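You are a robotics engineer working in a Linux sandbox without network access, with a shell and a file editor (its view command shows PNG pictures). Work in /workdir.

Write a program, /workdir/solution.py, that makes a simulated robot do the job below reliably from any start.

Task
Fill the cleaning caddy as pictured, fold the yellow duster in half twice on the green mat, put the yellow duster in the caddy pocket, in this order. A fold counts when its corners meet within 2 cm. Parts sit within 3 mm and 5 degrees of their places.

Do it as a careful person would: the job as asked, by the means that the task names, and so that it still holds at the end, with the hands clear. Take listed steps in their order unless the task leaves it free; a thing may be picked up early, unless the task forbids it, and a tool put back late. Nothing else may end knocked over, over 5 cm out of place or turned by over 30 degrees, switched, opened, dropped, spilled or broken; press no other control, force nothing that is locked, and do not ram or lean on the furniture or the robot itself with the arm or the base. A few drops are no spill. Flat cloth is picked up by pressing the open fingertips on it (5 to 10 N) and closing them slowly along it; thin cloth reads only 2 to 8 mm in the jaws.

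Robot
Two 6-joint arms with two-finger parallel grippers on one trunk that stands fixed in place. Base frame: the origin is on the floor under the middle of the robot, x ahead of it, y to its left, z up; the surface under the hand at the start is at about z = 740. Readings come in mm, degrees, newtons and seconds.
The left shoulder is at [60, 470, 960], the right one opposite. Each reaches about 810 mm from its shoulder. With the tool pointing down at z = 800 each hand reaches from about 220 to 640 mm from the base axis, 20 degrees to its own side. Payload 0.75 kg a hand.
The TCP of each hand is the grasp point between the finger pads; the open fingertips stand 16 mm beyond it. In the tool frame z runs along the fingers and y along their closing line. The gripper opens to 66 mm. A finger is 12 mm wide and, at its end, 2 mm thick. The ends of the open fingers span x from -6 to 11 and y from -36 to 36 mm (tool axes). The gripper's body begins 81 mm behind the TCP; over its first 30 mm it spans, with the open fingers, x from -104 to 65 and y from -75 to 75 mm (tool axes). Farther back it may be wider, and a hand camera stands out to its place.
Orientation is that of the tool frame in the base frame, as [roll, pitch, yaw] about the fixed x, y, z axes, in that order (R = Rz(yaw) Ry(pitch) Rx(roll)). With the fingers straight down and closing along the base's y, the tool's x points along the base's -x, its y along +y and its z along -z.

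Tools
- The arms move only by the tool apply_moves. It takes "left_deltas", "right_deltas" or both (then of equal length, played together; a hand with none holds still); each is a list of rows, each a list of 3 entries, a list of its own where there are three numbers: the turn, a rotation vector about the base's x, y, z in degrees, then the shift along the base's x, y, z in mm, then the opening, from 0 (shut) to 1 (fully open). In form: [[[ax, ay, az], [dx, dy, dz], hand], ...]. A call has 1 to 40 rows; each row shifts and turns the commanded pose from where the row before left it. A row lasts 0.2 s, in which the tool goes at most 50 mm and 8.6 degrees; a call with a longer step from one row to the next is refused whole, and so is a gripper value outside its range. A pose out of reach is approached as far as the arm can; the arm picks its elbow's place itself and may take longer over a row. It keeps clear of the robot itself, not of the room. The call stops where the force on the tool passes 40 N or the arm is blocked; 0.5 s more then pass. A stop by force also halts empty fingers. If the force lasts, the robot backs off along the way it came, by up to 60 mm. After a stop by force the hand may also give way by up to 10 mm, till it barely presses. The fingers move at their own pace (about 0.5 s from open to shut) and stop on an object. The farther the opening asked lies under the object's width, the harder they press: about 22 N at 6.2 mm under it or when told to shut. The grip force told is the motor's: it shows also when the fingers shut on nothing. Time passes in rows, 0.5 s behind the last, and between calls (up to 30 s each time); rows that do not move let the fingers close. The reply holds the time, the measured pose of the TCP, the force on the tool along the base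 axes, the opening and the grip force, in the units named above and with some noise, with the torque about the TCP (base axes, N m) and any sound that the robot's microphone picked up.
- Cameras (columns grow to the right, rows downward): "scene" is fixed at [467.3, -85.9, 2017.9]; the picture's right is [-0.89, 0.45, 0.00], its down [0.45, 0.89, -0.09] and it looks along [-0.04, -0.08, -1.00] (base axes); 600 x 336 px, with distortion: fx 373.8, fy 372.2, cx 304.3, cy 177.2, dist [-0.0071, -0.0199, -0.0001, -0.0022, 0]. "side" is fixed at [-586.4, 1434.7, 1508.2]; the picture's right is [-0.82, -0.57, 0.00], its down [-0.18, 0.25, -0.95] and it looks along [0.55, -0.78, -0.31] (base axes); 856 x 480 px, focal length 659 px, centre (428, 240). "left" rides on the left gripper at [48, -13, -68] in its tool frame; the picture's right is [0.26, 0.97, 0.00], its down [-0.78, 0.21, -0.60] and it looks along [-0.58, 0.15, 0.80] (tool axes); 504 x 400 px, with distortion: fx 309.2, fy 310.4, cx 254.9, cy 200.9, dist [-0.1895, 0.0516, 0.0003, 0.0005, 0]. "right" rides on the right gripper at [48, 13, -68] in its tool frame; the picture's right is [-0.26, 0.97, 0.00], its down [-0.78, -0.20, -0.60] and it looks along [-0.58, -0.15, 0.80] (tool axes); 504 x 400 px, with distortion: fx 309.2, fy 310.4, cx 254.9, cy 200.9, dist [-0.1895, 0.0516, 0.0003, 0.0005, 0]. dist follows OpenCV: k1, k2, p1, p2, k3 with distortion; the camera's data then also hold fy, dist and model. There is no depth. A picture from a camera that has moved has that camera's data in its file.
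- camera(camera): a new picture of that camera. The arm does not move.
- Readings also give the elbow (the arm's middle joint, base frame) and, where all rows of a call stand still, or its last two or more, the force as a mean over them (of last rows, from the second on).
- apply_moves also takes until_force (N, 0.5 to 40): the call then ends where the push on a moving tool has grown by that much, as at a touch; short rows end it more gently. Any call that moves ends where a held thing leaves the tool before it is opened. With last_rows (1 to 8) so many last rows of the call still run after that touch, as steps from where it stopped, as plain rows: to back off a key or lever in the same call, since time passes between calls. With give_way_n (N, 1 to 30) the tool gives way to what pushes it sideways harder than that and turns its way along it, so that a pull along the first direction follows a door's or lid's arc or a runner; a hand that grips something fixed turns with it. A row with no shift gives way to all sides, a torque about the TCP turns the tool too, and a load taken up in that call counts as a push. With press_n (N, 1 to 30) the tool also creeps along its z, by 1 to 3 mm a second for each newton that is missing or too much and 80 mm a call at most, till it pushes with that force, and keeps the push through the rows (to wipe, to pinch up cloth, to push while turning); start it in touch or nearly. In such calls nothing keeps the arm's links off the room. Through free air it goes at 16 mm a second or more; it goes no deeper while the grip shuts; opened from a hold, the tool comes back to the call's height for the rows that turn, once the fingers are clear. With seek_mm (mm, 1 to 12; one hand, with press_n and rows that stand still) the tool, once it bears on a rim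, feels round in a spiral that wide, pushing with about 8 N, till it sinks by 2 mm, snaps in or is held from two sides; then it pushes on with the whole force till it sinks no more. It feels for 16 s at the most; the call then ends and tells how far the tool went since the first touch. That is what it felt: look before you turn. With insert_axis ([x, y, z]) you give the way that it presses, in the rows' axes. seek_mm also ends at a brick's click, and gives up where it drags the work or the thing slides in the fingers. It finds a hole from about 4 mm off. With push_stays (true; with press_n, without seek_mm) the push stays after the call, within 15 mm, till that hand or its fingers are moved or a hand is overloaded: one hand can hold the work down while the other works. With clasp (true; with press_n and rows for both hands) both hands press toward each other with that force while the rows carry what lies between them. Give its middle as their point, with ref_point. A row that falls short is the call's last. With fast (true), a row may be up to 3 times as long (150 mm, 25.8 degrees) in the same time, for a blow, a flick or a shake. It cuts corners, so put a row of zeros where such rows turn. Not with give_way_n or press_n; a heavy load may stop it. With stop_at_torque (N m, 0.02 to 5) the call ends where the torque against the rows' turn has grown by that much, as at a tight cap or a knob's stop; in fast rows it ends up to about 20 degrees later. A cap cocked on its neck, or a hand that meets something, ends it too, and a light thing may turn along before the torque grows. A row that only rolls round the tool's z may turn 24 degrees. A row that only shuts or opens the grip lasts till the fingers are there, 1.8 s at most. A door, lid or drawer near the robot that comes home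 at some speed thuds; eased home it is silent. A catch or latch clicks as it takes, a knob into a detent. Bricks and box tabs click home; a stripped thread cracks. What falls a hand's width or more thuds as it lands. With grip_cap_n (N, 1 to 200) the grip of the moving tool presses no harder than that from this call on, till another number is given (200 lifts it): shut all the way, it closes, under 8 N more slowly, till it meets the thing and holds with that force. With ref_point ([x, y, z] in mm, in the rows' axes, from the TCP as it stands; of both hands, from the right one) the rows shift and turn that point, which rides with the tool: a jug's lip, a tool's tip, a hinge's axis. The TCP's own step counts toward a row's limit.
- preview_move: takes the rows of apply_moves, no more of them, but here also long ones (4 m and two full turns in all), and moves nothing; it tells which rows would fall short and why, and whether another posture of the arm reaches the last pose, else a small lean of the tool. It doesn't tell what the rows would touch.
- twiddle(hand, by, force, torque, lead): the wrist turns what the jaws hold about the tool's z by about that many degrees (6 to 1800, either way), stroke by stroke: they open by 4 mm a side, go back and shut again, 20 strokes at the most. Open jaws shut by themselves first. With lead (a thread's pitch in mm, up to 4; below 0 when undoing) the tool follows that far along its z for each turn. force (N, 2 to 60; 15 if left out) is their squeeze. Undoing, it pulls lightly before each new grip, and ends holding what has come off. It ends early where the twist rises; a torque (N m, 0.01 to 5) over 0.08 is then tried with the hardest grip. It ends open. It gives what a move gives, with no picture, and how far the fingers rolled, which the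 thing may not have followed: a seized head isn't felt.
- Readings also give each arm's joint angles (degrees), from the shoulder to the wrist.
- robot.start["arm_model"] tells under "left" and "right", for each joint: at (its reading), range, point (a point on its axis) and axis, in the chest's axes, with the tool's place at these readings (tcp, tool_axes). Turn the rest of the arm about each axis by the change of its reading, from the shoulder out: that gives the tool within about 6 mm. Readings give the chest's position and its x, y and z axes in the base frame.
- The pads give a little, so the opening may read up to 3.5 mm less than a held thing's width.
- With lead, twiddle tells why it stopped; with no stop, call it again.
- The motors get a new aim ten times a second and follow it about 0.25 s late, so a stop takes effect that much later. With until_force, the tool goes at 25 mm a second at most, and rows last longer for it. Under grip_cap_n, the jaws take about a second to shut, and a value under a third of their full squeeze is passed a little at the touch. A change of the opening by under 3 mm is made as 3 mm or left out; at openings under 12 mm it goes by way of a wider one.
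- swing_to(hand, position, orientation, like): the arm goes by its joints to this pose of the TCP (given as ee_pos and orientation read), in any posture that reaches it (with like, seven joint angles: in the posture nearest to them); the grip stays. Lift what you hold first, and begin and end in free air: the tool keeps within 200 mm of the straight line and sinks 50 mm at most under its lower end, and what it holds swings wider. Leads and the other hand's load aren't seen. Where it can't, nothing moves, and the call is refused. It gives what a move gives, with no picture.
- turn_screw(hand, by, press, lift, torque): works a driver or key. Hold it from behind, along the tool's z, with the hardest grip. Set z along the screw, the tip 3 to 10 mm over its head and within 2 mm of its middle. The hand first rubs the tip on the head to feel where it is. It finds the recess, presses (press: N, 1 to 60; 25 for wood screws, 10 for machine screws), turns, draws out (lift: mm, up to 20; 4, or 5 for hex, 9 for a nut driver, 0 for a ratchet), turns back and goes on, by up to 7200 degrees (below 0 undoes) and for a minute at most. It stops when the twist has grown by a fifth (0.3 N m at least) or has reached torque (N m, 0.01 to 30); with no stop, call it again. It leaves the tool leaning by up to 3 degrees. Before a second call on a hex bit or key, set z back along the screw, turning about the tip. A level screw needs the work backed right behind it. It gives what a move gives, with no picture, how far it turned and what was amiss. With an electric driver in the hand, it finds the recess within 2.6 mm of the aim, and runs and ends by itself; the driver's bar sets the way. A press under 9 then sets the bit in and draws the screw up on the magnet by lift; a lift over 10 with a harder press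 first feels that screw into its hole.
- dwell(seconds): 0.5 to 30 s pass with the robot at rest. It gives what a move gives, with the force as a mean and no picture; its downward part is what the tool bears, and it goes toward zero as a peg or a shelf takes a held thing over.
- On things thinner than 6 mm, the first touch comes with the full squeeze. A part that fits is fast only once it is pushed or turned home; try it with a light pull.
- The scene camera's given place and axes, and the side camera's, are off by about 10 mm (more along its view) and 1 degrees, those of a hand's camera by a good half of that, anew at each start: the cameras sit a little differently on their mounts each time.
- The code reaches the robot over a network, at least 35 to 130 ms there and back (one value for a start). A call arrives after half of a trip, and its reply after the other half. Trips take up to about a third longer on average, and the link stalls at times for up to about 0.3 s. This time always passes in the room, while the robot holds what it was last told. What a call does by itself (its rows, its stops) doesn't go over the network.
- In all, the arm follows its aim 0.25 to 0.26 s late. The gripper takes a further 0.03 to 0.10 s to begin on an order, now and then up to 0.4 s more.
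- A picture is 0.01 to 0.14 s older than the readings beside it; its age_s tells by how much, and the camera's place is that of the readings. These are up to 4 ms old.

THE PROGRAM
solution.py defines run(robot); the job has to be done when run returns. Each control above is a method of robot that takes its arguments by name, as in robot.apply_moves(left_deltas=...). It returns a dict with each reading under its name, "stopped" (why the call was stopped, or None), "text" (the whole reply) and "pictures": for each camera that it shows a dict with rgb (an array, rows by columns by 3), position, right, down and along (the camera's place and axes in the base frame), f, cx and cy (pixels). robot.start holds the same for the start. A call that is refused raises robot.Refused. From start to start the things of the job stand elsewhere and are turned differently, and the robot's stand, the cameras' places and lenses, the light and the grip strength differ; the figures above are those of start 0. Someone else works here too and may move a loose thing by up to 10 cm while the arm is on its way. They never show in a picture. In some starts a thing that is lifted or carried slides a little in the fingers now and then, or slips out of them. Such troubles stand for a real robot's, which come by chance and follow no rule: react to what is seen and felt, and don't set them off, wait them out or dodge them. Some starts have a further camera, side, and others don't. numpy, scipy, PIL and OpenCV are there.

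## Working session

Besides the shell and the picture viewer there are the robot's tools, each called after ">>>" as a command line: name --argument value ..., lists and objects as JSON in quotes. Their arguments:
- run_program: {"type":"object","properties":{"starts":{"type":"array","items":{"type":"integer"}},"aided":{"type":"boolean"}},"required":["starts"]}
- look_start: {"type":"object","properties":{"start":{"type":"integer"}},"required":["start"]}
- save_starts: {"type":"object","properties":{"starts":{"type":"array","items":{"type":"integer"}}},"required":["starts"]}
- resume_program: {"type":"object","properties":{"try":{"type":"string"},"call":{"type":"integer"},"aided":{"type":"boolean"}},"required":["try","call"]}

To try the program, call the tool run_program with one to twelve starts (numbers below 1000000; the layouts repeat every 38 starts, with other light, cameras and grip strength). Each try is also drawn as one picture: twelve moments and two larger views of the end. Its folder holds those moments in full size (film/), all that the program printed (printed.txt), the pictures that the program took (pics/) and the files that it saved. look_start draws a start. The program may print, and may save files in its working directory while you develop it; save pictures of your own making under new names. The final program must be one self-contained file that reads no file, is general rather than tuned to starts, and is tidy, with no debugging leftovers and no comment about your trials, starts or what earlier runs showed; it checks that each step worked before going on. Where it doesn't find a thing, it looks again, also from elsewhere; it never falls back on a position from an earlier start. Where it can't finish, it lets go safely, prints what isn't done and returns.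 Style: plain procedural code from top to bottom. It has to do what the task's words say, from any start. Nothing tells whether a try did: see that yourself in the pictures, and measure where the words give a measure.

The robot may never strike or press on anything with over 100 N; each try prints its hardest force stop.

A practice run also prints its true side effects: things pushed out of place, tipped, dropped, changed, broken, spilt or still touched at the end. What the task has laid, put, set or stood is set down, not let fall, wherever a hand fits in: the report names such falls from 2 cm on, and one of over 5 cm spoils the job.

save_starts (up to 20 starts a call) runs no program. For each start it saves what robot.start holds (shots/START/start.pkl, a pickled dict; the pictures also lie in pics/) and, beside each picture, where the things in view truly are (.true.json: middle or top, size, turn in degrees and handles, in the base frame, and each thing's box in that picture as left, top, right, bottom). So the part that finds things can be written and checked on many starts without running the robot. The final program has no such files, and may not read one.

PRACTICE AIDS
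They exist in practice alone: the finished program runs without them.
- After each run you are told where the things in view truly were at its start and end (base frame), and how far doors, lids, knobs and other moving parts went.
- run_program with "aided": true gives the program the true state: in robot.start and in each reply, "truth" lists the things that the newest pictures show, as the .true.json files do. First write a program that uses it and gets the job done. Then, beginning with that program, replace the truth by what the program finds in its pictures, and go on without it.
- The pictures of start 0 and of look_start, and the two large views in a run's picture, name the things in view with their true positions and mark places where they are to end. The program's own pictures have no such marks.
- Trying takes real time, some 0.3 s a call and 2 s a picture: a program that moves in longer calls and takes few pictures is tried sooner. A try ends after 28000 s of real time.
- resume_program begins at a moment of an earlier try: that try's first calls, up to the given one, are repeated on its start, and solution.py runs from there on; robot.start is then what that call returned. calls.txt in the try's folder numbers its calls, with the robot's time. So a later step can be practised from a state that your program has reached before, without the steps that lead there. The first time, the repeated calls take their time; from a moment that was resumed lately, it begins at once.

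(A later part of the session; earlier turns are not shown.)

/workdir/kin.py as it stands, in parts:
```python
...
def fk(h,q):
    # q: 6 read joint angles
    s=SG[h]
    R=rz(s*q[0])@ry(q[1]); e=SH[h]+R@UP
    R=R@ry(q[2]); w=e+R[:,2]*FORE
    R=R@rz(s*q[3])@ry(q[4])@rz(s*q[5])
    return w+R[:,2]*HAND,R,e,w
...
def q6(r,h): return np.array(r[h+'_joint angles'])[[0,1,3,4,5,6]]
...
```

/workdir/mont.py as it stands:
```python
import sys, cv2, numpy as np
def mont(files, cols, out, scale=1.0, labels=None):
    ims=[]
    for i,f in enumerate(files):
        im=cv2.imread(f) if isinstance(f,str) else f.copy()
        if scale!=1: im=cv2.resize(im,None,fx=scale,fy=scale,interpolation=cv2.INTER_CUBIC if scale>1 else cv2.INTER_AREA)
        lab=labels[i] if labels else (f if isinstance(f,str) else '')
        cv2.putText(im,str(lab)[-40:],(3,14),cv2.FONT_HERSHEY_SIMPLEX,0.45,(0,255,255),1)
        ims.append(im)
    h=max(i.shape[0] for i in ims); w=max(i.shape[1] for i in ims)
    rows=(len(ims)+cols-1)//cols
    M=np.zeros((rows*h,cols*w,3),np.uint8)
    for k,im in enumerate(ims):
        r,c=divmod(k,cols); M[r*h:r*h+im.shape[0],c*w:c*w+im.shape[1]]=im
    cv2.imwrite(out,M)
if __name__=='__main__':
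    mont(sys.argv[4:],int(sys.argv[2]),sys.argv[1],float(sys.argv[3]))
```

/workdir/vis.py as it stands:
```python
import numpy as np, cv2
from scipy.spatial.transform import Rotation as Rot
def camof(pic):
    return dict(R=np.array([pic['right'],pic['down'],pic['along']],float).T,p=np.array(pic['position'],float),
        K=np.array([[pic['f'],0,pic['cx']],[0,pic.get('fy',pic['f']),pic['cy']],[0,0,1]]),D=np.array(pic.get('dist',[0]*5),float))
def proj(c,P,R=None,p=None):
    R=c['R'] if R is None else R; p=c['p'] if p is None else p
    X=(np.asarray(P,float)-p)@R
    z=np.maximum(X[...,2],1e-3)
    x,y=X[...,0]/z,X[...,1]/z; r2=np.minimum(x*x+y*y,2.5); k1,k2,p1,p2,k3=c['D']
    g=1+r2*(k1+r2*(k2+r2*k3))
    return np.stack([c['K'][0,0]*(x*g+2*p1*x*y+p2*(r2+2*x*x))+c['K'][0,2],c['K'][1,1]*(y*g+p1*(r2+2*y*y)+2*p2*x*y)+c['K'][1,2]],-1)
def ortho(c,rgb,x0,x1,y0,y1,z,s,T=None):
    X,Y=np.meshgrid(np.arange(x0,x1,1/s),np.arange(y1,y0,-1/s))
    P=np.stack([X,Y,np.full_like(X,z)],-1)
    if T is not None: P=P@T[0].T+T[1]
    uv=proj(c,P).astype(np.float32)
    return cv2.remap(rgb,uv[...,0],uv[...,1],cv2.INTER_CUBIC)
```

```bash
cd /workdir && python3 - <<'E'
import pickle,numpy as np
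from kin import *
from vis import *
np.set_printoptions(precision=3,suppress=True,linewidth=200)
for h in ('left','right'):
    A=[]
    for s in range(38):
        st=pickle.load(open(f'shots/{s}/start.pkl','rb'))
        c=camof(st['pictures'][h]); R=Rot.from_euler('xyz',st[h+'_orientation'],degrees=True).as_matrix()
        A.append(np.r_[R.T@(c['p']-st[h+'_ee_pos']),Rot.from_matrix(R.T@c['R']).as_rotvec(degrees=True)])
    print(h,np.mean(A,0),np.std(A,0))
    for s in (41,49,66,97):
        L=pickle.load(open(f'runs/005_start{s}/log.pkl','rb')); A=[]
        for l in L:
            if l['cam']!=h: continue
            c=camof(l['pic']); st=l['read'];R=Rot.from_euler('xyz',st[h+'_orientation'],degrees=True).as_matrix()
            A.append(np.r_[R.T@(c['p']-st[h+'_ee_pos']),Rot.from_matrix(R.T@c['R']).as_rotvec(degrees=True)])
        print('  ',s,np.median(A,0),np.std(A,0))
rec=pickle.load(open('runs/007_start24/rec.pkl','rb'))
for t,c,r in rec[:12]+rec[-14:]:
    p,R=fk('right',q6(r,'right'))[:2]
    print(t,c[0],r['right_ee_pos'],r['right_orientation'],p-r['right_ee_pos'],r['chest position'],r['clock'])
E
```

```text
left [ 47.436 -12.605 -66.96  -31.154 -23.982  72.436] [0.534 0.436 0.368 0.065 0.076 0.068]
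   41 [ 47.037 -12.475 -67.097 -31.181 -23.972  72.398] [0.245 0.402 0.262 0.053 0.063 0.035]
   49 [ 46.82  -12.593 -67.15  -31.138 -24.014  72.421] [0.504 0.505 0.325 0.129 0.147 0.105]
   66 [ 47.179 -12.693 -67.027 -31.154 -23.974  72.479] [0.564 0.524 0.276 0.127 0.121 0.072]
   97 [ 47.455 -12.552 -67.024 -31.206 -24.014  72.378] [0.255 0.358 0.318 0.087 0.084 0.046]
right [ 47.366  12.473 -68.542 -25.677 -33.37  100.794] [0.821 0.506 1.198 0.07  0.07  0.059]
   41 [ 47.855  12.642 -68.665 -25.689 -33.349 100.791] [0.472 0.551 0.269 0.055 0.069 0.085]
   49 [ 47.802  12.775 -68.667 -25.723 -33.291 100.801] [0.352 0.473 0.278 0.13  0.114 0.085]
   66 [ 47.438  12.68  -68.719 -25.635 -33.381 100.88 ] [0.564 0.47  0.266 0.129 0.111 0.096]
   97 [ 47.339  12.404 -68.536 -25.644 -33.34  100.77 ] [0.486 0.511 0.298 0.087 0.095 0.058]
dwell [ 500. -400.  900.] [498.6, -399.4, 904.2] [179.5, 10.2, 179.9] [-0.045 -0.207 -0.052] [-0.0, 0.0, 960.0] 3.0
dwell [ 500. -400.  900.] [498.5, -399.4, 903.9] [179.5, 10.2, 179.9] [ 0.055 -0.207  0.248] [-0.0, 0.0, 960.0] 4.1
dwell [ 500. -400.  900.] [498.3, -399.4, 903.7] [179.6, 10.2, 179.9] [-0.31  -0.304 -0.083] [-0.0, 0.0, 960.0] 5.1
zero [ 500. -400.  900.] [498.1, -399.5, 903.5] [179.6, 10.2, 179.9] [-0.11  -0.204  0.117] [-0.0, 0.0, 960.0] 5.9
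zero [ 500. -400.  900.] [498.0, -399.5, 903.4] [179.6, 10.1, 179.9] [-0.01  -0.204  0.217] [-0.0, 0.0, 960.0] 6.6
zero [ 500. -400.  900.] [498.0, -399.5, 903.1] [179.6, 10.1, 179.9] [-0.107 -0.22  -0.257] [-0.0, 0.0, 960.0] 7.4
zero [ 500. -400.  900.] [497.9, -399.5, 903.0] [179.6, 10.1, 179.9] [ 0.33  -0.157 -0.097] [-0.0, 0.0, 960.0] 8.1
+1 [ 501. -400.  900.] [498.0, -399.3, 902.0] [179.6, 10.0, 180.0] [ 0.131 -0.374  0.128] [-0.0, 0.0, 960.0] 8.8
+1 [ 502. -400.  900.] [497.8, -399.5, 900.8] [179.6, 9.8, 180.0] [ 0.231 -0.191  0.554] [-0.0, 0.0, 960.0] 9.6
+1 [ 503. -400.  900.] [497.6, -399.6, 899.3] [179.7, 9.7, -180.0] [ 0.227 -0.126  0.506] [-0.0, 0.0, 960.0] 10.3
+1 [ 504. -400.  900.] [498.9, -399.3, 899.6] [179.7, 9.7, -179.9] [ 0.09  -0.233  0.178] [-0.0, 0.0, 960.0] 11.1
+1 [ 505. -400.  900.] [500.1, -399.2, 900.0] [179.7, 9.7, -179.9] [-0.414 -0.22  -0.003] [-0.0, 0.0, 960.0] 11.8
-40s [ 496. -404.  896.] [494.2, -403.7, 900.5] [179.6, 10.3, -179.8] [ 0.107 -0.176  0.461] [-0.0, 0.0, 960.0] 106.8
swing [ 500. -400.  900.] [495.5, -401.7, 893.8] [-179.9, 9.1, 179.7] [-0.156  0.139 -0.31 ] [-0.0, 0.0, 960.0] 107.6
dwell [ 500. -400.  900.] [495.8, -401.7, 893.9] [-179.9, 9.1, 179.7] [-0.456  0.139 -0.41 ] [-0.0, 0.0, 960.0] 108.7
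zero [ 500. -400.  900.] [495.9, -401.6, 894.0] [-179.9, 9.1, 179.7] [0.022 0.138 0.008] [-0.0, 0.0, 960.0] 109.4
dn2 [ 500. -400.  898.] [495.8, -401.6, 892.5] [-179.8, 9.0, 179.7] [-0.108  0.099 -0.031] [-0.0, 0.0, 960.0] 110.1
dn2 [ 500. -400.  896.] [496.8, -401.5, 891.3] [-179.9, 9.2, 179.7] [0.128 0.241 0.612] [-0.0, 0.0, 960.0] 110.9
dn2 [ 500. -400.  894.] [497.6, -401.1, 889.9] [-179.9, 9.3, 179.7] [-0.015 -0.023 -0.143] [-0.0, 0.0, 960.0] 111.6
dn2 [ 500. -400.  892.] [498.8, -400.8, 890.0] [180.0, 9.6, 179.7] [ 0.136 -0.061 -0.02 ] [-0.0, 0.0, 960.0] 112.4
dn2 [ 500. -400.  890.] [499.1, -400.8, 888.7] [180.0, 9.6, 179.7] [-0.193 -0.05   0.1  ] [-0.0, 0.0, 960.0] 113.1
dn2 [ 500. -400.  888.] [499.1, -400.7, 886.4] [180.0, 9.6, 179.7] [-0.262 -0.13   0.042] [-0.0, 0.0, 960.0] 113.9
dn2 [ 500. -400.  886.] [498.8, -400.8, 884.1] [180.0, 9.6, 179.7] [ 0.076  0.    -0.33 ] [-0.0, 0.0, 960.0] 114.6
dn2 [ 500. -400.  884.] [499.3, -400.7, 882.2] [180.0, 9.6, 179.7] [-0.217 -0.316 -0.317] [-0.0, 0.0, 960.0] 115.4
dn2 [ 500. -400.  882.] [499.3, -400.6, 879.8] [180.0, 9.6, 179.7] [ 0.268 -0.299  0.245] [-0.0, 0.0, 960.0] 116.1
dn2 [ 500. -400.  880.] [498.8, -400.6, 878.0] [180.0, 9.6, 179.7] [-0.147 -0.429 -0.093] [-0.0, 0.0, 960.0] 116.9
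```

```bash
cd /workdir && cat > src/p1_base.py <<'E'
"""Fill the cleaning caddy, fold the duster twice and lay it in the caddy's pocket.

Lengths are in mm and angles in degrees. A pose is a position and a rotation matrix in the base frame.
"""
import cv2
import numpy as np
from scipy.optimize import least_squares
from scipy.spatial.transform import Rotation

# ---------------------------------------------------------------- the robot

HANDS = ('left', 'right')
SHOULDER = {'left': np.array([60., 470., 960.]), 'right': np.array([60., -470., 960.])}
SENSE = {'left': -1, 'right': 1}
UPPER_ARM, FOREARM, WRIST_TO_TCP = np.array([59.55, 0., 300.]), 300., 199.7
JOINT_LOW = np.array([-150., -45., 26., -100., 8., -168.])
JOINT_HIGH = np.array([150., 66., 165., 100., 120., 168.])
CAMERA_AT = {'left': np.array([47.3, -12.6, -67.]), 'right': np.array([47.5, 12.6, -68.6])}
CAMERA_TURN = {'left': [-31.155, -23.985, 72.43], 'right': [-25.677, -33.36, 100.8]}
FULL_OPENING = 66.
# How far each joint's command leads its reading while the joint turns backward and forward.
FRICTION_LEAD = np.array([[-.2, -.8, -1.25, -.1, -.25, -.05], [.2, .8, -.1, .1, .25, .05]])
UP = np.array([0., 0., 1.])
TABLE = 740.


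class Trouble(Exception):
    """A step did not work."""


# ---------------------------------------------------------------- geometry

def rot_z(angle):
    c, s = np.cos(np.radians(angle)), np.sin(np.radians(angle))
    return np.array([[c, -s, 0.], [s, c, 0.], [0., 0., 1.]])


def rot_y(angle):
    c, s = np.cos(np.radians(angle)), np.sin(np.radians(angle))
    return np.array([[c, 0., s], [0., 1., 0.], [-s, 0., c]])


def turn(vector):
    return Rotation.from_rotvec(vector, degrees=True).as_matrix()


def turn_of(R):
    return Rotation.from_matrix(R).as_rotvec(degrees=True)


def norm(v):
    return np.linalg.norm(v, axis=-1)


def unit(v):
    return v / np.maximum(norm(v), 1e-9)[..., None]


def heading(v):
    return np.degrees(np.arctan2(v[1], v[0]))


def wrap(angle, period=360.):
    return (angle + period / 2) % period - period / 2


def at_height(p, z):
    return np.array([p[0], p[1], z])


def tool_frame(towards, tilt=0., roll=0.):
    """Fingers down, leaning by tilt to point towards a heading; with no roll they close across that heading."""
    return rot_z(towards) @ rot_y(180 - tilt) @ rot_z(roll)


def forward(hand, q):
    """The tool's pose at these joint angles."""
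    s = SENSE[hand]
    R = rot_z(s * q[0]) @ rot_y(q[1])
    p = SHOULDER[hand] + R @ UPPER_ARM
    R = R @ rot_y(q[2])
    p = p + R[:, 2] * FOREARM
    R = R @ rot_z(s * q[3]) @ rot_y(q[4]) @ rot_z(s * q[5])
    return p + R[:, 2] * WRIST_TO_TCP, R


def inverse(hand, p, R):
    """The joint angles, elbow up, for a pose of the tool; the arm is stretched towards a pose out of reach."""
    s = SENSE[hand]
    w = p - R[:, 2] * WRIST_TO_TCP - SHOULDER[hand]
    upper, crank = norm(UPPER_ARM), np.arctan2(UPPER_ARM[0], UPPER_ARM[2])
    bend = np.arccos(np.clip((w @ w - upper ** 2 - FOREARM ** 2) / (2 * upper * FOREARM), -1, 1))
    lean = np.arctan2(norm(w[:2]), w[2]) - np.arctan2(FOREARM * np.sin(bend), upper + FOREARM * np.cos(bend))
    M = (rot_z(heading(w)) @ rot_y(np.degrees(lean + bend))).T @ R
    return np.degrees([s * np.arctan2(w[1], w[0]), lean - crank, bend + crank, s * np.arctan2(M[1, 2], M[0, 2]),
                       np.arccos(np.clip(M[2, 2], -1, 1)), s * np.arctan2(M[2, 1], -M[2, 0])])


def joint_room(hand, p, R):
    """By how many degrees the joints stay inside their comfortable range at this pose; below 0 if they don't."""
    q = inverse(hand, p, R)
    return min(np.min(q - JOINT_LOW), np.min(JOINT_HIGH - q))


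# ---------------------------------------------------------------- moving

def note_readings(bot, reply):
    for hand in HANDS:
        R = Rotation.from_euler('xyz', reply[hand + '_orientation'], degrees=True).as_matrix()
        bot[hand].update(read=inverse(hand, np.array(reply[hand + '_ee_pos']), R), gap=reply[hand + '_opening'],
                         force=np.array(reply[hand + '_wrist_force']))
    bot['stopped'] = reply['stopped']


def wake(robot):
    """The program's picture of the robot: for each arm its readings, its last command and its calibration."""
    bot = {'robot': robot}
    for hand in HANDS:
        bot[hand] = {'errors': np.zeros(12), 'lead': FRICTION_LEAD.copy(), 'grip': 1.}
    note_readings(bot, robot.start)
    for hand in HANDS:
        bot[hand]['aim'] = bot[hand]['read'].copy()
    return bot


def joints(bot, hand):
    return bot[hand]['read'] + bot[hand]['errors'][:6]


def pose(bot, hand):
    return forward(hand, joints(bot, hand))


def steps(count):
    """Fractions of a way that start and end gently."""
    t = np.arange(1, count + 1) / count
    return t - .6 * np.sin(2 * np.pi * t) / (2 * np.pi)


def line(hand, start, end, pace=25.):
    """Joint angles, one set a row, along the straight way between two poses."""
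    (p, R), (p_end, R_end) = start, end
    spin = turn_of(R_end @ R.T)
    count = int(max(1, np.ceil(max(norm(p_end - p) / pace, norm(spin) / 5))))
    return [inverse(hand, p + (p_end - p) * t, turn(spin * t) @ R) for t in steps(count)]


def arc(hand, q, q_end, pace=28.):
    """Joint angles, one set a row, turning all joints evenly."""
    poses = [forward(hand, q + (q_end - q) * t) for t in np.linspace(0, 1, 7)]
    length = sum(norm(b[0] - a[0]) for a, b in zip(poses, poses[1:]))
    angle = sum(norm(turn_of(b[1] @ a[1].T)) for a, b in zip(poses, poses[1:]))
    return [q + (q_end - q) * t for t in steps(int(max(1, np.ceil(max(length / pace, angle / 12)))))]


def aims_for(arm, path):
    """The commands that make the soft, sticking joints follow a path, and the way each joint turned last."""
    at, aim, way, aims = arm['read'].copy(), arm['aim'].copy(), np.zeros(6), []
    for q in path:
        wanted = q - arm['errors'][:6]
        moves = np.abs(wanted - at) > .025
        way[moves] = np.sign(wanted - at)[moves]
        aim[moves] = (wanted + np.where(way > 0, arm['lead'][1], arm['lead'][0]))[moves]
        at[moves] = wanted[moves]
        aims.append(aim.copy())
    return aims, way


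def row_between(hand, q, q_next, grip):
    (p, R), (p_next, R_next) = forward(hand, q), forward(hand, q_next)
    return [turn_of(R_next @ R.T).tolist(), (p_next - p).tolist(), float(grip)]


def play(bot, aims, grips=None, **options):
    """Send lists of commanded joint angles, and of openings, to one or both arms."""
    count = max(len(a) for a in aims.values())
    rows, last = {hand: [] for hand in aims}, {hand: bot[hand]['aim'] for hand in aims}
    for i in range(count):
        goal = {hand: aims[hand][min(i, len(aims[hand]) - 1)] for hand in aims}
        whole = [row_between(hand, last[hand], goal[hand], 0) for hand in aims]
        parts = int(max(1, np.ceil(max(max(norm(spin) / 8, norm(shift) / 46) for spin, shift, _ in whole))))
        for hand in aims:
            if grips and hand in grips:
                bot[hand]['grip'] = grips[hand][min(i, len(grips[hand]) - 1)]
            between = np.linspace(last[hand], goal[hand], parts + 1)
            rows[hand] += [row_between(hand, a, b, bot[hand]['grip']) for a, b in zip(between, between[1:])]
        last = goal
    for hand in aims:
        bot[hand]['aim'] = last[hand]
    for first in range(0, len(rows[hand]), 40):
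        deltas = {hand + '_deltas': rows[hand][first:first + 40] for hand in aims}
        note_readings(bot, bot['robot'].apply_moves(**deltas, **options))
        if bot['stopped']:
            break


def follow(bot, paths, grips=None, free=True, **options):
    """Lead one or both arms along paths of joint angles. In free air, learn how far the joints trail."""
    before = {hand: bot[hand]['read'] for hand in paths}
    plans = {hand: aims_for(bot[hand], paths[hand]) for hand in paths}
    play(bot, {hand: plans[hand][0] for hand in paths}, grips, **options)
    for hand in paths:
        arm, way = bot[hand], plans[hand][1]
        if free and not bot['stopped']:
            lead = arm['aim'] - arm['read']
            for j in np.flatnonzero((way != 0) & (np.abs(arm['read'] - before[hand]) > .06)):
                arm['lead'][int(way[j] > 0), j] = lead[j]


def move(bot, hand, p, R, pace=25., **options):
    follow(bot, {hand: line(hand, pose(bot, hand), (p, R), pace)}, **options)


def settle(bot, hand, p, R, within=.5):
    """Correct the tool until it is truly at this pose."""
    for _ in range(4):
        if norm(pose(bot, hand)[0] - p) < within:
            return
        move(bot, hand, p, R)


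def set_grip(bot, hand, gap, rows=1):
    grips = np.linspace(bot[hand]['grip'], np.clip(gap / FULL_OPENING, 0, 1), rows + 1)[1:]
    play(bot, {hand: [bot[hand]['aim']] * rows}, {hand: grips})


# ---------------------------------------------------------------- seeing

def camera_pose(hand, read, errors):
    """Where a hand's camera truly is, given the errors of the joints (6) and of its mount (3 + 3)."""
    p, R = forward(hand, read + errors[:6])
    return p + R @ (CAMERA_AT[hand] + errors[6:9]), R @ turn(errors[9:]) @ turn(CAMERA_TURN[hand])


def view_of(bot, camera, picture):
    axes = np.array([picture['right'], picture['down'], picture['along']], float).T
    view = {'camera': camera, 'rgb': cv2.GaussianBlur(picture['rgb'].astype(np.float32), (0, 0), .7),
            'p': np.array(picture['position'], float), 'R': Rotation.from_matrix(axes).as_matrix(),
            'f': np.array([picture['f'], picture.get('fy', picture['f'])]),
            'c': np.array([picture['cx'], picture['cy']]), 'dist': np.array(picture.get('dist', np.zeros(5)), float)}
    if camera in HANDS:
        R = view['R'] @ turn(CAMERA_TURN[camera]).T
        view['read'] = inverse(camera, view['p'] - R @ CAMERA_AT[camera], R)
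        view['gap'] = bot[camera]['gap']
        view['p'], view['R'] = camera_pose(camera, view['read'], bot[camera]['errors'])
    return view


def look(bot, camera):
    return view_of(bot, camera, bot['robot'].camera(camera=camera)['pictures'][camera])


def project(view, points):
    """Pixels of points in the base frame; points far outside the view land far outside the picture."""
    local = (points - view['p']) @ view['R']
    x, y = (local[..., i] / np.maximum(local[..., 2], 1e-3) for i in (0, 1))
    r2 = np.minimum(x * x + y * y, 2.5)
    k1, k2, p1, p2, k3 = view['dist']
    gain = 1 + r2 * (k1 + r2 * (k2 + r2 * k3))
    bent = np.stack([x * gain + 2 * p1 * x * y + p2 * (r2 + 2 * x * x),
                     y * gain + 2 * p2 * x * y + p1 * (r2 + 2 * y * y)], -1)
    return np.clip(bent * view['f'] + view['c'], -1e4, 1e4)


def rays(view, pixels):
    """Directions of pixels in the camera's axes."""
    K = np.array([[view['f'][0], 0, view['c'][0]], [0, view['f'][1], view['c'][1]], [0, 0, 1]])
    flat = cv2.undistortPointsIter(np.asarray(pixels, float).reshape(-1, 1, 2), K, view['dist'], None, None,
                                   (cv2.TERM_CRITERIA_COUNT, 20, 0))[:, 0]
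    return np.c_[flat, np.ones(len(flat))]


def on_level(p, directions, z):
    return p + directions * ((z - p[2]) / np.minimum(directions[..., 2], -1e-3))[..., None]


def sample(image, pixels, outside=0.):
    """Values of an image at pixels of any shape."""
    flat = pixels.reshape(-1, 2).astype(np.float32)
    padded = np.concatenate([flat, np.zeros((-len(flat) % 1024, 2), np.float32)]).reshape(-1, 1024, 2)
    values = cv2.remap(image, padded, None, cv2.INTER_LINEAR, borderValue=(outside,) * 4)
    return values.reshape((-1,) + image.shape[2:])[:len(flat)].reshape(pixels.shape[:-1] + image.shape[2:])
E
cat > dev.py <<'E'
"""offline helpers: exec the src parts into one namespace"""
import glob,pickle,json,sys,numpy as np,cv2
np.set_printoptions(precision=2,suppress=True,linewidth=200)
for f in sorted(glob.glob('/workdir/src/p*.py')): exec(compile(open(f).read(),f,'exec'),globals())
from mont import mont
def fakebot():
    return {h:dict(errors=np.zeros(12),gap=66.) for h in HANDS}
def bgr(v): return np.clip(v['rgb'][...,::-1],0,255).astype(np.uint8).copy()
def dots(im,uv,col=(0,0,255),s=1,r=1):
    for u in np.asarray(uv).reshape(-1,2):
        if np.all(np.abs(u)<3000): cv2.circle(im,(int(round((u[0]+.5)*s*16-8)),int(round((u[1]+.5)*s*16-8))),int(r*16),col,-1,cv2.LINE_AA,4)
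    return im
def shot(s,cam='scene'):
    st=pickle.load(open(f'/workdir/shots/{s}/start.pkl','rb'))
    T={}
    for c in ('scene','left','right','side'):
        try:
            for t in json.load(open(f'/workdir/shots/{s}/pics/000_{c}.true.json'))['things']: T[t['name']]=t
        except FileNotFoundError: pass
    return (view_of(fakebot(),cam,st['pictures'][cam]) if cam in st['pictures'] else None),T
E
python3 - <<'E'
from dev import *
# colour statistics of mat / duster / wood in scene and hand views
def stat(v,P):
    c=sample(v['rgb'],project(v,P)); c=c[c.max(1)>50]; return np.median(c,0)
for s in range(0,38,2):
    v,T=shot(s); M=np.array(T['green mat']['top']); g=np.random.default_rng(0)
    duster=stat(v,M+g.uniform(-80,80,(300,3))*[1,1,0]); 
    c=sample(v['rgb'],project(v,M+g.uniform(-180,180,(3000,3))*[1,1,0])); mat=np.median(c[c[:,1]>c[:,0]*1.3],0)
    wood=stat(v,M+[0,330,0]+g.uniform(-120,120,(300,3))*[1,1,0])
    print(s,duster,mat,wood,duster/duster[1],mat/mat[1],wood/wood[1])
E
```

```text
0 [168.36 132.93  28.64] [60.4  99.84 75.77] [147.97 117.71  81.41] [1.27 1.   0.22] [0.6  1.   0.76] [1.26 1.   0.69]
2 [189.72 151.25  33.6 ] [ 63.53 109.51  78.02] [158.06 128.08  85.58] [1.25 1.   0.22] [0.58 1.   0.71] [1.23 1.   0.67]
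4 [165.33 131.02  27.24] [50.24 88.6  61.21] [125.25  98.67  63.07] [1.26 1.   0.21] [0.57 1.   0.69] [1.27 1.   0.64]
6 [163.17 131.86  29.28] [50.38 91.97 67.49] [133.88 111.41  76.49] [1.24 1.   0.22] [0.55 1.   0.73] [1.2  1.   0.69]
8 [144.42 116.59  22.17] [46.52 83.77 58.21] [123.64 102.41  65.4 ] [1.24 1.   0.19] [0.56 1.   0.69] [1.21 1.   0.64]
10 [158.51 125.37  28.05] [51.88 89.02 67.04] [134.2  107.88  74.63] [1.26 1.   0.22] [0.58 1.   0.75] [1.24 1.   0.69]
12 [171.75 135.51  30.18] [58.22 96.4  70.83] [141.29 114.02  79.79] [1.27 1.   0.22] [0.6  1.   0.73] [1.24 1.   0.7 ]
14 [149.65 116.67  24.7 ] [49.27 84.59 62.27] [125.02  99.14  67.95] [1.28 1.   0.21] [0.58 1.   0.74] [1.26 1.   0.69]
16 [155.81 119.46  24.78] [51.35 85.45 59.9 ] [133.44 104.5   68.  ] [1.3  1.   0.21] [0.6 1.  0.7] [1.28 1.   0.65]
18 [182.23 133.29  23.61] [59.72 95.54 61.68] [161.06 120.31  71.27] [1.37 1.   0.18] [0.63 1.   0.65] [1.34 1.   0.59]
20 [159.83 120.15  22.44] [54.35 89.72 60.72] [122.49  96.36  59.74] [1.33 1.   0.19] [0.61 1.   0.68] [1.27 1.   0.62]
22 [176.39 136.98  28.75] [54.2  94.38 67.02] [152.46 120.16  79.43] [1.29 1.   0.21] [0.57 1.   0.71] [1.27 1.   0.66]
24 [169.79 133.94  27.4 ] [57.94 96.45 67.61] [146.12 117.98  76.7 ] [1.27 1.   0.2 ] [0.6 1.  0.7] [1.24 1.   0.65]
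26 [180.91 139.47  26.55] [60.14 96.9  65.51] [144.99 113.61  72.47] [1.3  1.   0.19] [0.62 1.   0.68] [1.28 1.   0.64]
28 [158.53 122.66  25.88] [54.77 89.33 66.98] [120.42  98.23  69.12] [1.29 1.   0.21] [0.61 1.   0.75] [1.23 1.   0.7 ]
30 [179.57 139.48  28.25] [60.61 98.35 69.16] [144.75 116.06  78.51] [1.29 1.   0.2 ] [0.62 1.   0.7 ] [1.25 1.   0.68]
32 [184.61 143.98  29.57] [ 56.76 100.31  68.76] [144.56 112.9   74.82] [1.28 1.   0.21] [0.57 1.   0.69] [1.28 1.   0.66]
34 [154.58 125.04  26.9 ] [52.59 91.09 67.51] [135.93 112.59  77.13] [1.24 1.   0.22] [0.58 1.   0.74] [1.21 1.   0.69]
36 [153.24 114.43  20.69] [46.56 79.44 53.71] [103.83  81.63  56.02] [1.34 1.   0.18] [0.59 1.   0.68] [1.27 1.   0.69]
```

```bash
cd /workdir && cat > src/p2_calib.py <<'E'


# ---------------------------------------------------------------- the mat, and calibrating the arms on it

MAT_HALF, MAT_TOP = np.array([180., 190.]), TABLE + 2
MAT_COLOUR = np.array([.59, 1., .70])


def ratios(rgb):
    return (rgb[..., 0] + 1) / (rgb[..., 1] + 1), (rgb[..., 2] + 1) / (rgb[..., 1] + 1)


def is_mat(rgb):
    red, blue = ratios(rgb)
    return (red > .35) & (red < .8) & (blue > .5) & (blue < .9) & (rgb[..., 1] > 35)


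def is_duster(rgb):
    red, blue = ratios(rgb)
    return (red > 1.05) & (red < 1.6) & (blue < .42) & (rgb[..., 0] > 60)


def is_wood(rgb):
    red, blue = ratios(rgb)
    return (red > 1.1) & (red < 1.5) & (blue > .45) & (blue < .82) & (rgb[..., 0] > 60)


def ground(low, high, step, z):
    """A level grid of points."""
    x, y = np.meshgrid(np.arange(low[0], high[0], step), np.arange(low[1], high[1], step), indexing='ij')
    return np.stack([x, y, np.full_like(x, z, dtype=float)], -1)


def find_mat(views):
    """The mat's middle and turn (x, y, angle), to a centimetre or two, or None."""
    grid = ground((100, -600), (900, 500), 5., MAT_TOP)
    votes = np.zeros(grid.shape[:2], np.float32)
    for view in views:
        rgb = sample(view['rgb'], project(view, grid))
        votes += 1. * (is_mat(rgb) | is_duster(rgb)) - is_wood(rgb)
    votes = np.sign(votes)
    around = ground((-300, -300), (301, 301), 5., 0)
    best = (0, None)
    for angle in range(-30, 31, 3):
        outside = np.max(np.abs(around @ rot_z(angle))[..., :2] - MAT_HALF, -1)
        kernel = (1. * (outside < 0) - ((outside > 0) & (outside < 35))).astype(np.float32)
        score = cv2.filter2D(votes, -1, kernel, borderType=cv2.BORDER_CONSTANT) / np.sum(outside < 0)
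        if score.max() > max(best[0], .7):
            best = (score.max(), np.r_[grid[np.unravel_index(score.argmax(), score.shape)][:2], angle])
    return best[1]


def mat_outline(view):
    """Rays to where the mat meets the table in a picture, and rays to points just outside these."""
    rgb = view['rgb']
    green = rgb[..., 1] - rgb[..., 0]
    mask = cv2.morphologyEx(is_mat(rgb).astype(np.uint8), cv2.MORPH_OPEN, np.ones((3, 3)))
    contours = cv2.findContours(mask, cv2.RETR_LIST, cv2.CHAIN_APPROX_NONE)[0]
    pixels = np.concatenate([np.ones((1, 2))] + [c[::3, 0] for c in contours if len(c) > 60])
    smooth = cv2.GaussianBlur(green, (0, 0), 2)
    out = -unit(sample(np.dstack([cv2.Sobel(smooth, -1, 1, 0), cv2.Sobel(smooth, -1, 0, 1)]), pixels))
    across = np.arange(-4, 5.1, .5)
    colours = sample(rgb, pixels[:, None] + out[:, None] * across[:, None])
    good = is_mat(colours[:, 1]) & is_mat(colours[:, 3]) & is_wood(colours[:, -1]) & is_wood(colours[:, -3])
    profile = colours[..., 1] - colours[..., 0]
    share = (profile - profile[:, -2:-1]) / np.maximum(profile[:, 1:2] - profile[:, -2:-1], 1)
    pixels = pixels + out * (across[0] - .25 + .5 * np.clip(share, 0, 1).sum(1))[:, None]
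    return rays(view, pixels)[good], rays(view, pixels + out)[good]


def mat_misfit(p, R, outline, mat, sides=None):
    """How far, as an angle seen from a camera, the outline lies from the mat's sides; and which sides these are."""
    frame, middle = rot_z(mat[2]), np.r_[mat[:2], 0]
    normals = np.array([[1., 0], [0, 1], [-1, 0], [0, -1]])
    p, R = (p - middle) @ frame, frame.T @ R
    points = on_level(p, outline[0] @ R.T, MAT_TOP)
    if sides is None:
        outward = on_level(p, outline[1] @ R.T, MAT_TOP) - points
        beyond = points[:, :2] @ normals.T - np.tile(MAT_HALF, 2)
        sides = np.argmin(np.abs(beyond) + 300 * (unit(outward[:, :2]) @ normals.T < .3), 1)
    half = MAT_HALF[sides % 2]
    sees_flank = normals[sides] @ p[:2] > half
    points = on_level(p, outline[0] @ R.T, np.where(sees_flank, TABLE, MAT_TOP))
    return (np.sum(points[:, :2] * normals[sides], 1) - half) / norm(points - p), sides


def calibrate(bot, views, mat):
    """Fit both arms' joint and camera errors, and the mat's place, to the mat's outline in the hands' pictures."""
    outlines = [mat_outline(view) for view in views]
    spread = np.r_[np.tile([1., .7, .7, 2.5, 2.5, 2.5, 4, 4, 4, .4, .4, .4], 2), 30, 30, 5]
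    prior = np.r_[np.zeros(24), mat]
    x = np.r_[bot['left']['errors'], bot['right']['errors'], mat]

    def misfits(x, sides):
        found = []
        for view, outline, side in zip(views, outlines, sides):
            errors = x[:12] if view['camera'] == 'left' else x[12:24]
            found.append(mat_misfit(*camera_pose(view['camera'], view['read'], errors), outline, x[24:], side))
        return np.concatenate([f[0] for f in found]) * 310, [f[1] for f in found]

    for tolerance in (20, 8, 3, 1, .6, .6):
        misfit, sides = misfits(x, [None] * len(views))
        weight = .25 / tolerance / (1 + (misfit / tolerance) ** 2)
        x = least_squares(lambda x: np.r_[misfits(x, sides)[0] * weight, (x - prior) / spread], x, max_nfev=4).x
    bot['left']['errors'], bot['right']['errors'], bot['mat'] = x[:12], x[12:24], x[24:]
    for view in views:
        view['p'], view['R'] = camera_pose(view['camera'], view['read'], bot[view['camera']]['errors'])
    return np.abs(misfits(x, sides)[0])
E
cat > t_cal.py <<'E'
from dev import *
import time
for s in range(38):
    v,T=shot(s); m=find_mat([v]); print(s,None if m is None else m-[*T['green mat']['top'][:2],0],end='; ')
print()
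for s in (41,49,66,97):
    L=pickle.load(open(f'runs/005_start{s}/log.pkl','rb')); bot=fakebot()
    V=[view_of(bot,l['cam'],l['pic']) for l in L if l['tag']=='mat']
    sc=[view_of(bot,l['cam'],l['pic']) for l in L if l['cam']=='scene']
    T={t['name']:t for l in L for t in l['truth']}
    m=find_mat(sc); t=time.time(); r=calibrate(bot,V,m)
    print(s,m,bot['mat'],T['green mat']['top'],len(r),np.median(r),np.mean(r<1),time.time()-t)
    print('  ',bot['left']['errors'],'\n  ',bot['right']['errors'])
    ims=[]
    for v in V[::2]:
        o=mat_outline(v); e,sd=mat_misfit(v['p'],v['R'],o,bot['mat']); e*=310
        print('    ',v['camera'],[(k,int((sd==k).sum()),round(float(np.median(e[sd==k])),2)) for k in range(4) if (sd==k).sum()>3])
E
python3 t_cal.py; for s in 41 49 66 97; do python3 errfit.py poses$s.pkl | sed -n 3,4p; done
```

```text
0 [-10. -20.   0.]; 1 [-15. -45.   0.]; 2 [5. 0. 0.]; 3 [ 10. -15.   0.]; 4 [-15.  20.   0.]; 5 [ 40. -15.   0.]; 6 [ 5. 25.  0.]; 7 [15. 10.  0.]; 8 [-30.  15.   0.]; 9 [15. 25.  0.]; 10 [ 10. -10.   0.]; 11 [-5.  0.  0.]; 12 [ -5. -30.   0.]; 13 [10.  5.  0.]; 14 [ 0. -5.  0.]; 15 [-15.   5.   0.]; 16 [ 0. 20.  0.]; 17 [ 25. -15.   0.]; 18 [ 30. -15.   0.]; 19 [ 40. -10.   0.]; 20 [ 0. 15.  0.]; 21 [-30.   5.   0.]; 22 [-5. 10.  0.]; 23 [-5. 20.  0.]; 24 [25. 20.  0.]; 25 [15. 15.  0.]; 26 [20. -5.  0.]; 27 [-5.  5.  0.]; 28 [  0. -20.   0.]; 29 [-5. 25.  0.]; 30 [ 5. 25.  0.]; 31 [ 50. -10.   0.]; 32 [10. 25.  0.]; 33 [  0. -10.   0.]; 34 [-25. -20.   0.]; 35 [-5. -5.  0.]; 36 [20. 30.  0.]; 37 [-10.   5.   0.]; 
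41 [490. -75.   0.] [459.97 -86.11   0.33] [460.0, -85.0, 742.0] 4216 0.246654739503524 0.7827324478178368 4.990679740905762
   [-1.18 -0.68  0.66  2.56  0.64  1.15  5.08 -0.54 -6.01  0.43 -0.09 -0.04] 
   [-0.11  0.37 -0.36 -2.01  0.3   0.63  6.05  0.73  1.92  0.02 -0.24  0.02]
     right [(0, 19, -16.59), (1, 56, -0.16), (2, 84, -0.12), (3, 44, -0.37)]
     right [(1, 37, 0.35), (2, 69, 3.59), (3, 65, 0.21)]
     right [(0, 5, -169.34), (1, 113, 11.8), (2, 39, 1.83), (3, 148, -0.06)]
     left [(0, 7, -1.04), (1, 100, -0.41), (2, 57, -0.34), (3, 29, -0.51)]
     left [(0, 5, -1.64), (1, 104, -0.12), (2, 61, 0.09), (3, 67, -0.03)]
     left [(0, 13, -1.84), (1, 161, -24.79), (2, 30, -0.6), (3, 50, -2.31)]
     left [(0, 7, -1.2), (1, 92, 0.03), (2, 62, -0.15), (3, 29, -0.17)]
     left [(1, 78, -0.23), (2, 47, 0.32), (3, 24, 0.23)]
     left [(1, 73, -0.01), (2, 86, -0.11), (3, 57, -0.09)]
     left [(1, 51, 0.09), (2, 51, 0.19), (3, 38, 0.13)]
     left [(1, 61, -0.29), (2, 77, -0.12), (3, 44, -0.45)]
49 [475. -60.   0.] [452.34 -39.9   -0.51] [460.0, -35.0, 742.0] 4721 0.2636592119275333 0.7229400550730778 4.153312683105469
   [ 0.71 -0.03 -0.34 -0.67  1.53  2.5   3.08 -0.38 -4.02 -0.41 -0.02 -0.07] 
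   [ 0.53  0.13  0.06 -1.92  1.16 -2.72  0.18 -1.23  1.44 -0.14 -0.13 -0.06]
     right [(0, 81, -3.95), (2, 64, 3.77), (3, 69, -0.06)]
     right [(0, 48, -2.33), (1, 29, 7.72), (2, 65, 1.57), (3, 70, -0.61)]
     right [(0, 28, 10.71), (1, 65, 7.83), (2, 49, 0.78), (3, 140, -12.75)]
     left [(0, 51, 0.16), (1, 67, 0.04), (2, 54, -0.07), (3, 42, -0.12)]
     left [(0, 56, -0.02), (1, 62, -0.02), (2, 56, -0.04), (3, 8, 0.17)]
     left [(0, 54, -0.2), (1, 77, -0.54), (2, 68, 0.3), (3, 21, 0.25)]
     left [(0, 50, -0.36), (1, 67, -0.17), (3, 59, 0.21)]
     left [(0, 30, -0.22), (1, 56, 0.49), (2, 84, -0.03), (3, 68, -0.28)]
     left [(0, 69, -0.05), (1, 86, 0.13), (2, 80, -0.11), (3, 7, 0.02)]
     left [(0, 33, -0.25), (1, 64, 0.0), (2, 52, 0.03)]
     left [(0, 10, -0.12), (1, 60, -0.02), (2, 91, -0.1), (3, 38, -0.81)]
66 [470.   5.   0.] [457.77  23.16   1.14] [460.0, 15.0, 742.0] 4175 0.23473513582319516 0.8332934131736527 3.069336414337158
   [-0.91 -0.2   0.48 -1.17  2.89  0.01  0.18  4.1   0.79 -0.41 -0.19 -0.03] 
   [ 1.78 -0.12  0.31 -1.79 -2.43 -1.17 -0.06  1.72  1.11  0.17 -0.46 -0.04]
     right [(0, 55, 0.28), (2, 64, 0.01), (3, 79, -0.03)]
     right [(0, 10, -1.2), (1, 50, -0.06), (2, 56, 1.1), (3, 66, -0.05)]
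     right [(0, 22, 0.63), (1, 69, 0.05), (2, 40, -0.58), (3, 198, -2.02)]
     left [(0, 6, -143.06), (1, 99, -0.45), (2, 34, 0.28), (3, 54, -16.33)]
     left [(0, 10, -0.8), (1, 89, 0.54), (2, 57, 0.31), (3, 5, -0.14)]
     left [(0, 23, -0.86), (1, 76, 0.11), (2, 18, 0.47)]
     left [(1, 76, -0.02), (2, 88, -0.21), (3, 61, 0.37)]
     left [(0, 55, -0.69), (1, 65, -0.02), (2, 65, -0.08), (3, 40, 0.11)]
     left [(0, 23, -0.9), (1, 50, -0.28), (2, 47, 0.14), (3, 44, 0.02)]
     left [(0, 21, -0.03), (1, 90, 0.37), (2, 29, 0.07)]
     left [(0, 37, -0.09), (1, 81, -0.28), (2, 58, 0.24), (3, 17, -0.31)]
97 [455. -60.   0.] [465.15 -83.15   0.34] [460.0, -85.0, 742.0] 4409 0.34544844712728096 0.8160580630528464 3.6370458602905273
   [-1.9  -0.3   0.41  3.18  0.26 -0.36  3.48 -3.27 -4.85  0.32  0.04  0.03] 
   [-0.16  0.43 -0.6   0.92 -1.04  1.2  -1.66  0.78 -3.67  0.27 -0.13  0.02]
     right [(0, 6, -1.19), (2, 69, 0.08), (3, 76, 0.05)]
     right [(0, 8, -10.31), (1, 19, -0.02), (2, 114, 0.1), (3, 68, 0.01)]
     right [(0, 34, 0.15), (1, 57, -0.39), (2, 40, -0.41), (3, 72, -0.21)]
     left [(0, 15, -0.4), (1, 69, -0.51), (2, 63, -0.16), (3, 33, 1.43)]
     left [(0, 44, 0.26), (1, 102, 0.49), (2, 28, 0.06)]
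     left [(0, 27, -0.1), (1, 62, -0.24), (2, 61, -0.25), (3, 28, -0.02)]
     left [(0, 13, -0.36), (1, 64, -0.49), (2, 57, 0.09)]
     left [(0, 14, -0.39), (1, 67, -0.24), (2, 66, -0.36), (3, 20, -0.08)]
     left [(0, 20, -0.85), (1, 59, 0.6), (2, 23, -0.1), (3, 56, -0.95)]
     left [(0, 33, 2.23), (1, 82, -0.19), (2, 57, -0.91), (3, 18, 2.54)]
     left [(0, 23, -0.83), (1, 92, 0.11), (2, 92, 0.27), (3, 11, 0.75)]
 rms [0.26 0.41 0.27 0.1  0.09 0.1 ]
  off [ 1.2  -0.   -0.1  -2.91  0.59  2.04] mount [3.11 2.67 5.   0.12 0.01 0.2 ] cad [-1.23 -0.11 -0.1   0.01 -0.    0.48]
 rms [0.28 0.29 0.39 0.11 0.08 0.08]
  off [ 1.39  0.6  -0.8  -3.4   1.39 -3.99] mount [ 0.4  -6.42  8.64 -0.48 -0.23 -0.32] cad [-1.37 -0.23  0.03  0.   -0.    0.37]
 rms [0.38 0.37 0.52 0.09 0.08 0.06]
  off [ 0.93 -0.29  0.54 -1.79 -2.24 -0.85] mount [ 0.45  2.51  2.74  0.26 -0.55 -0.16] cad [ 3.97  0.98 -0.07 -0.   -0.   -0.29]
 rms [0.44 0.43 0.4  0.11 0.06 0.1 ]
  off [-0.33  0.17 -0.24  0.9  -0.98  1.15] mount [-2.27 -0.21 -1.7   0.01 -0.15  0.13] cad [ 4.46  0.47  0.06 -0.01  0.01 -0.08]
```

```bash
cd /workdir && cat > t_cal2.py <<'E'
from dev import *
ims=[]
for s in (41,49,66):
    L=pickle.load(open(f'runs/005_start{s}/log.pkl','rb')); bot=fakebot()
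    V=[view_of(bot,l['cam'],l['pic']) for l in L if l['tag']=='mat']
    for v in V[0:8:2]:
        o=mat_outline(v); im=bgr(v); dots(im,project(v,v['p']+100*o[0]@v['R'].T)); ims.append(im)
mont(ims,4,'v/a.png',.95,list(range(12)))
E
python3 t_cal2.py
```

```text
(no output)
```

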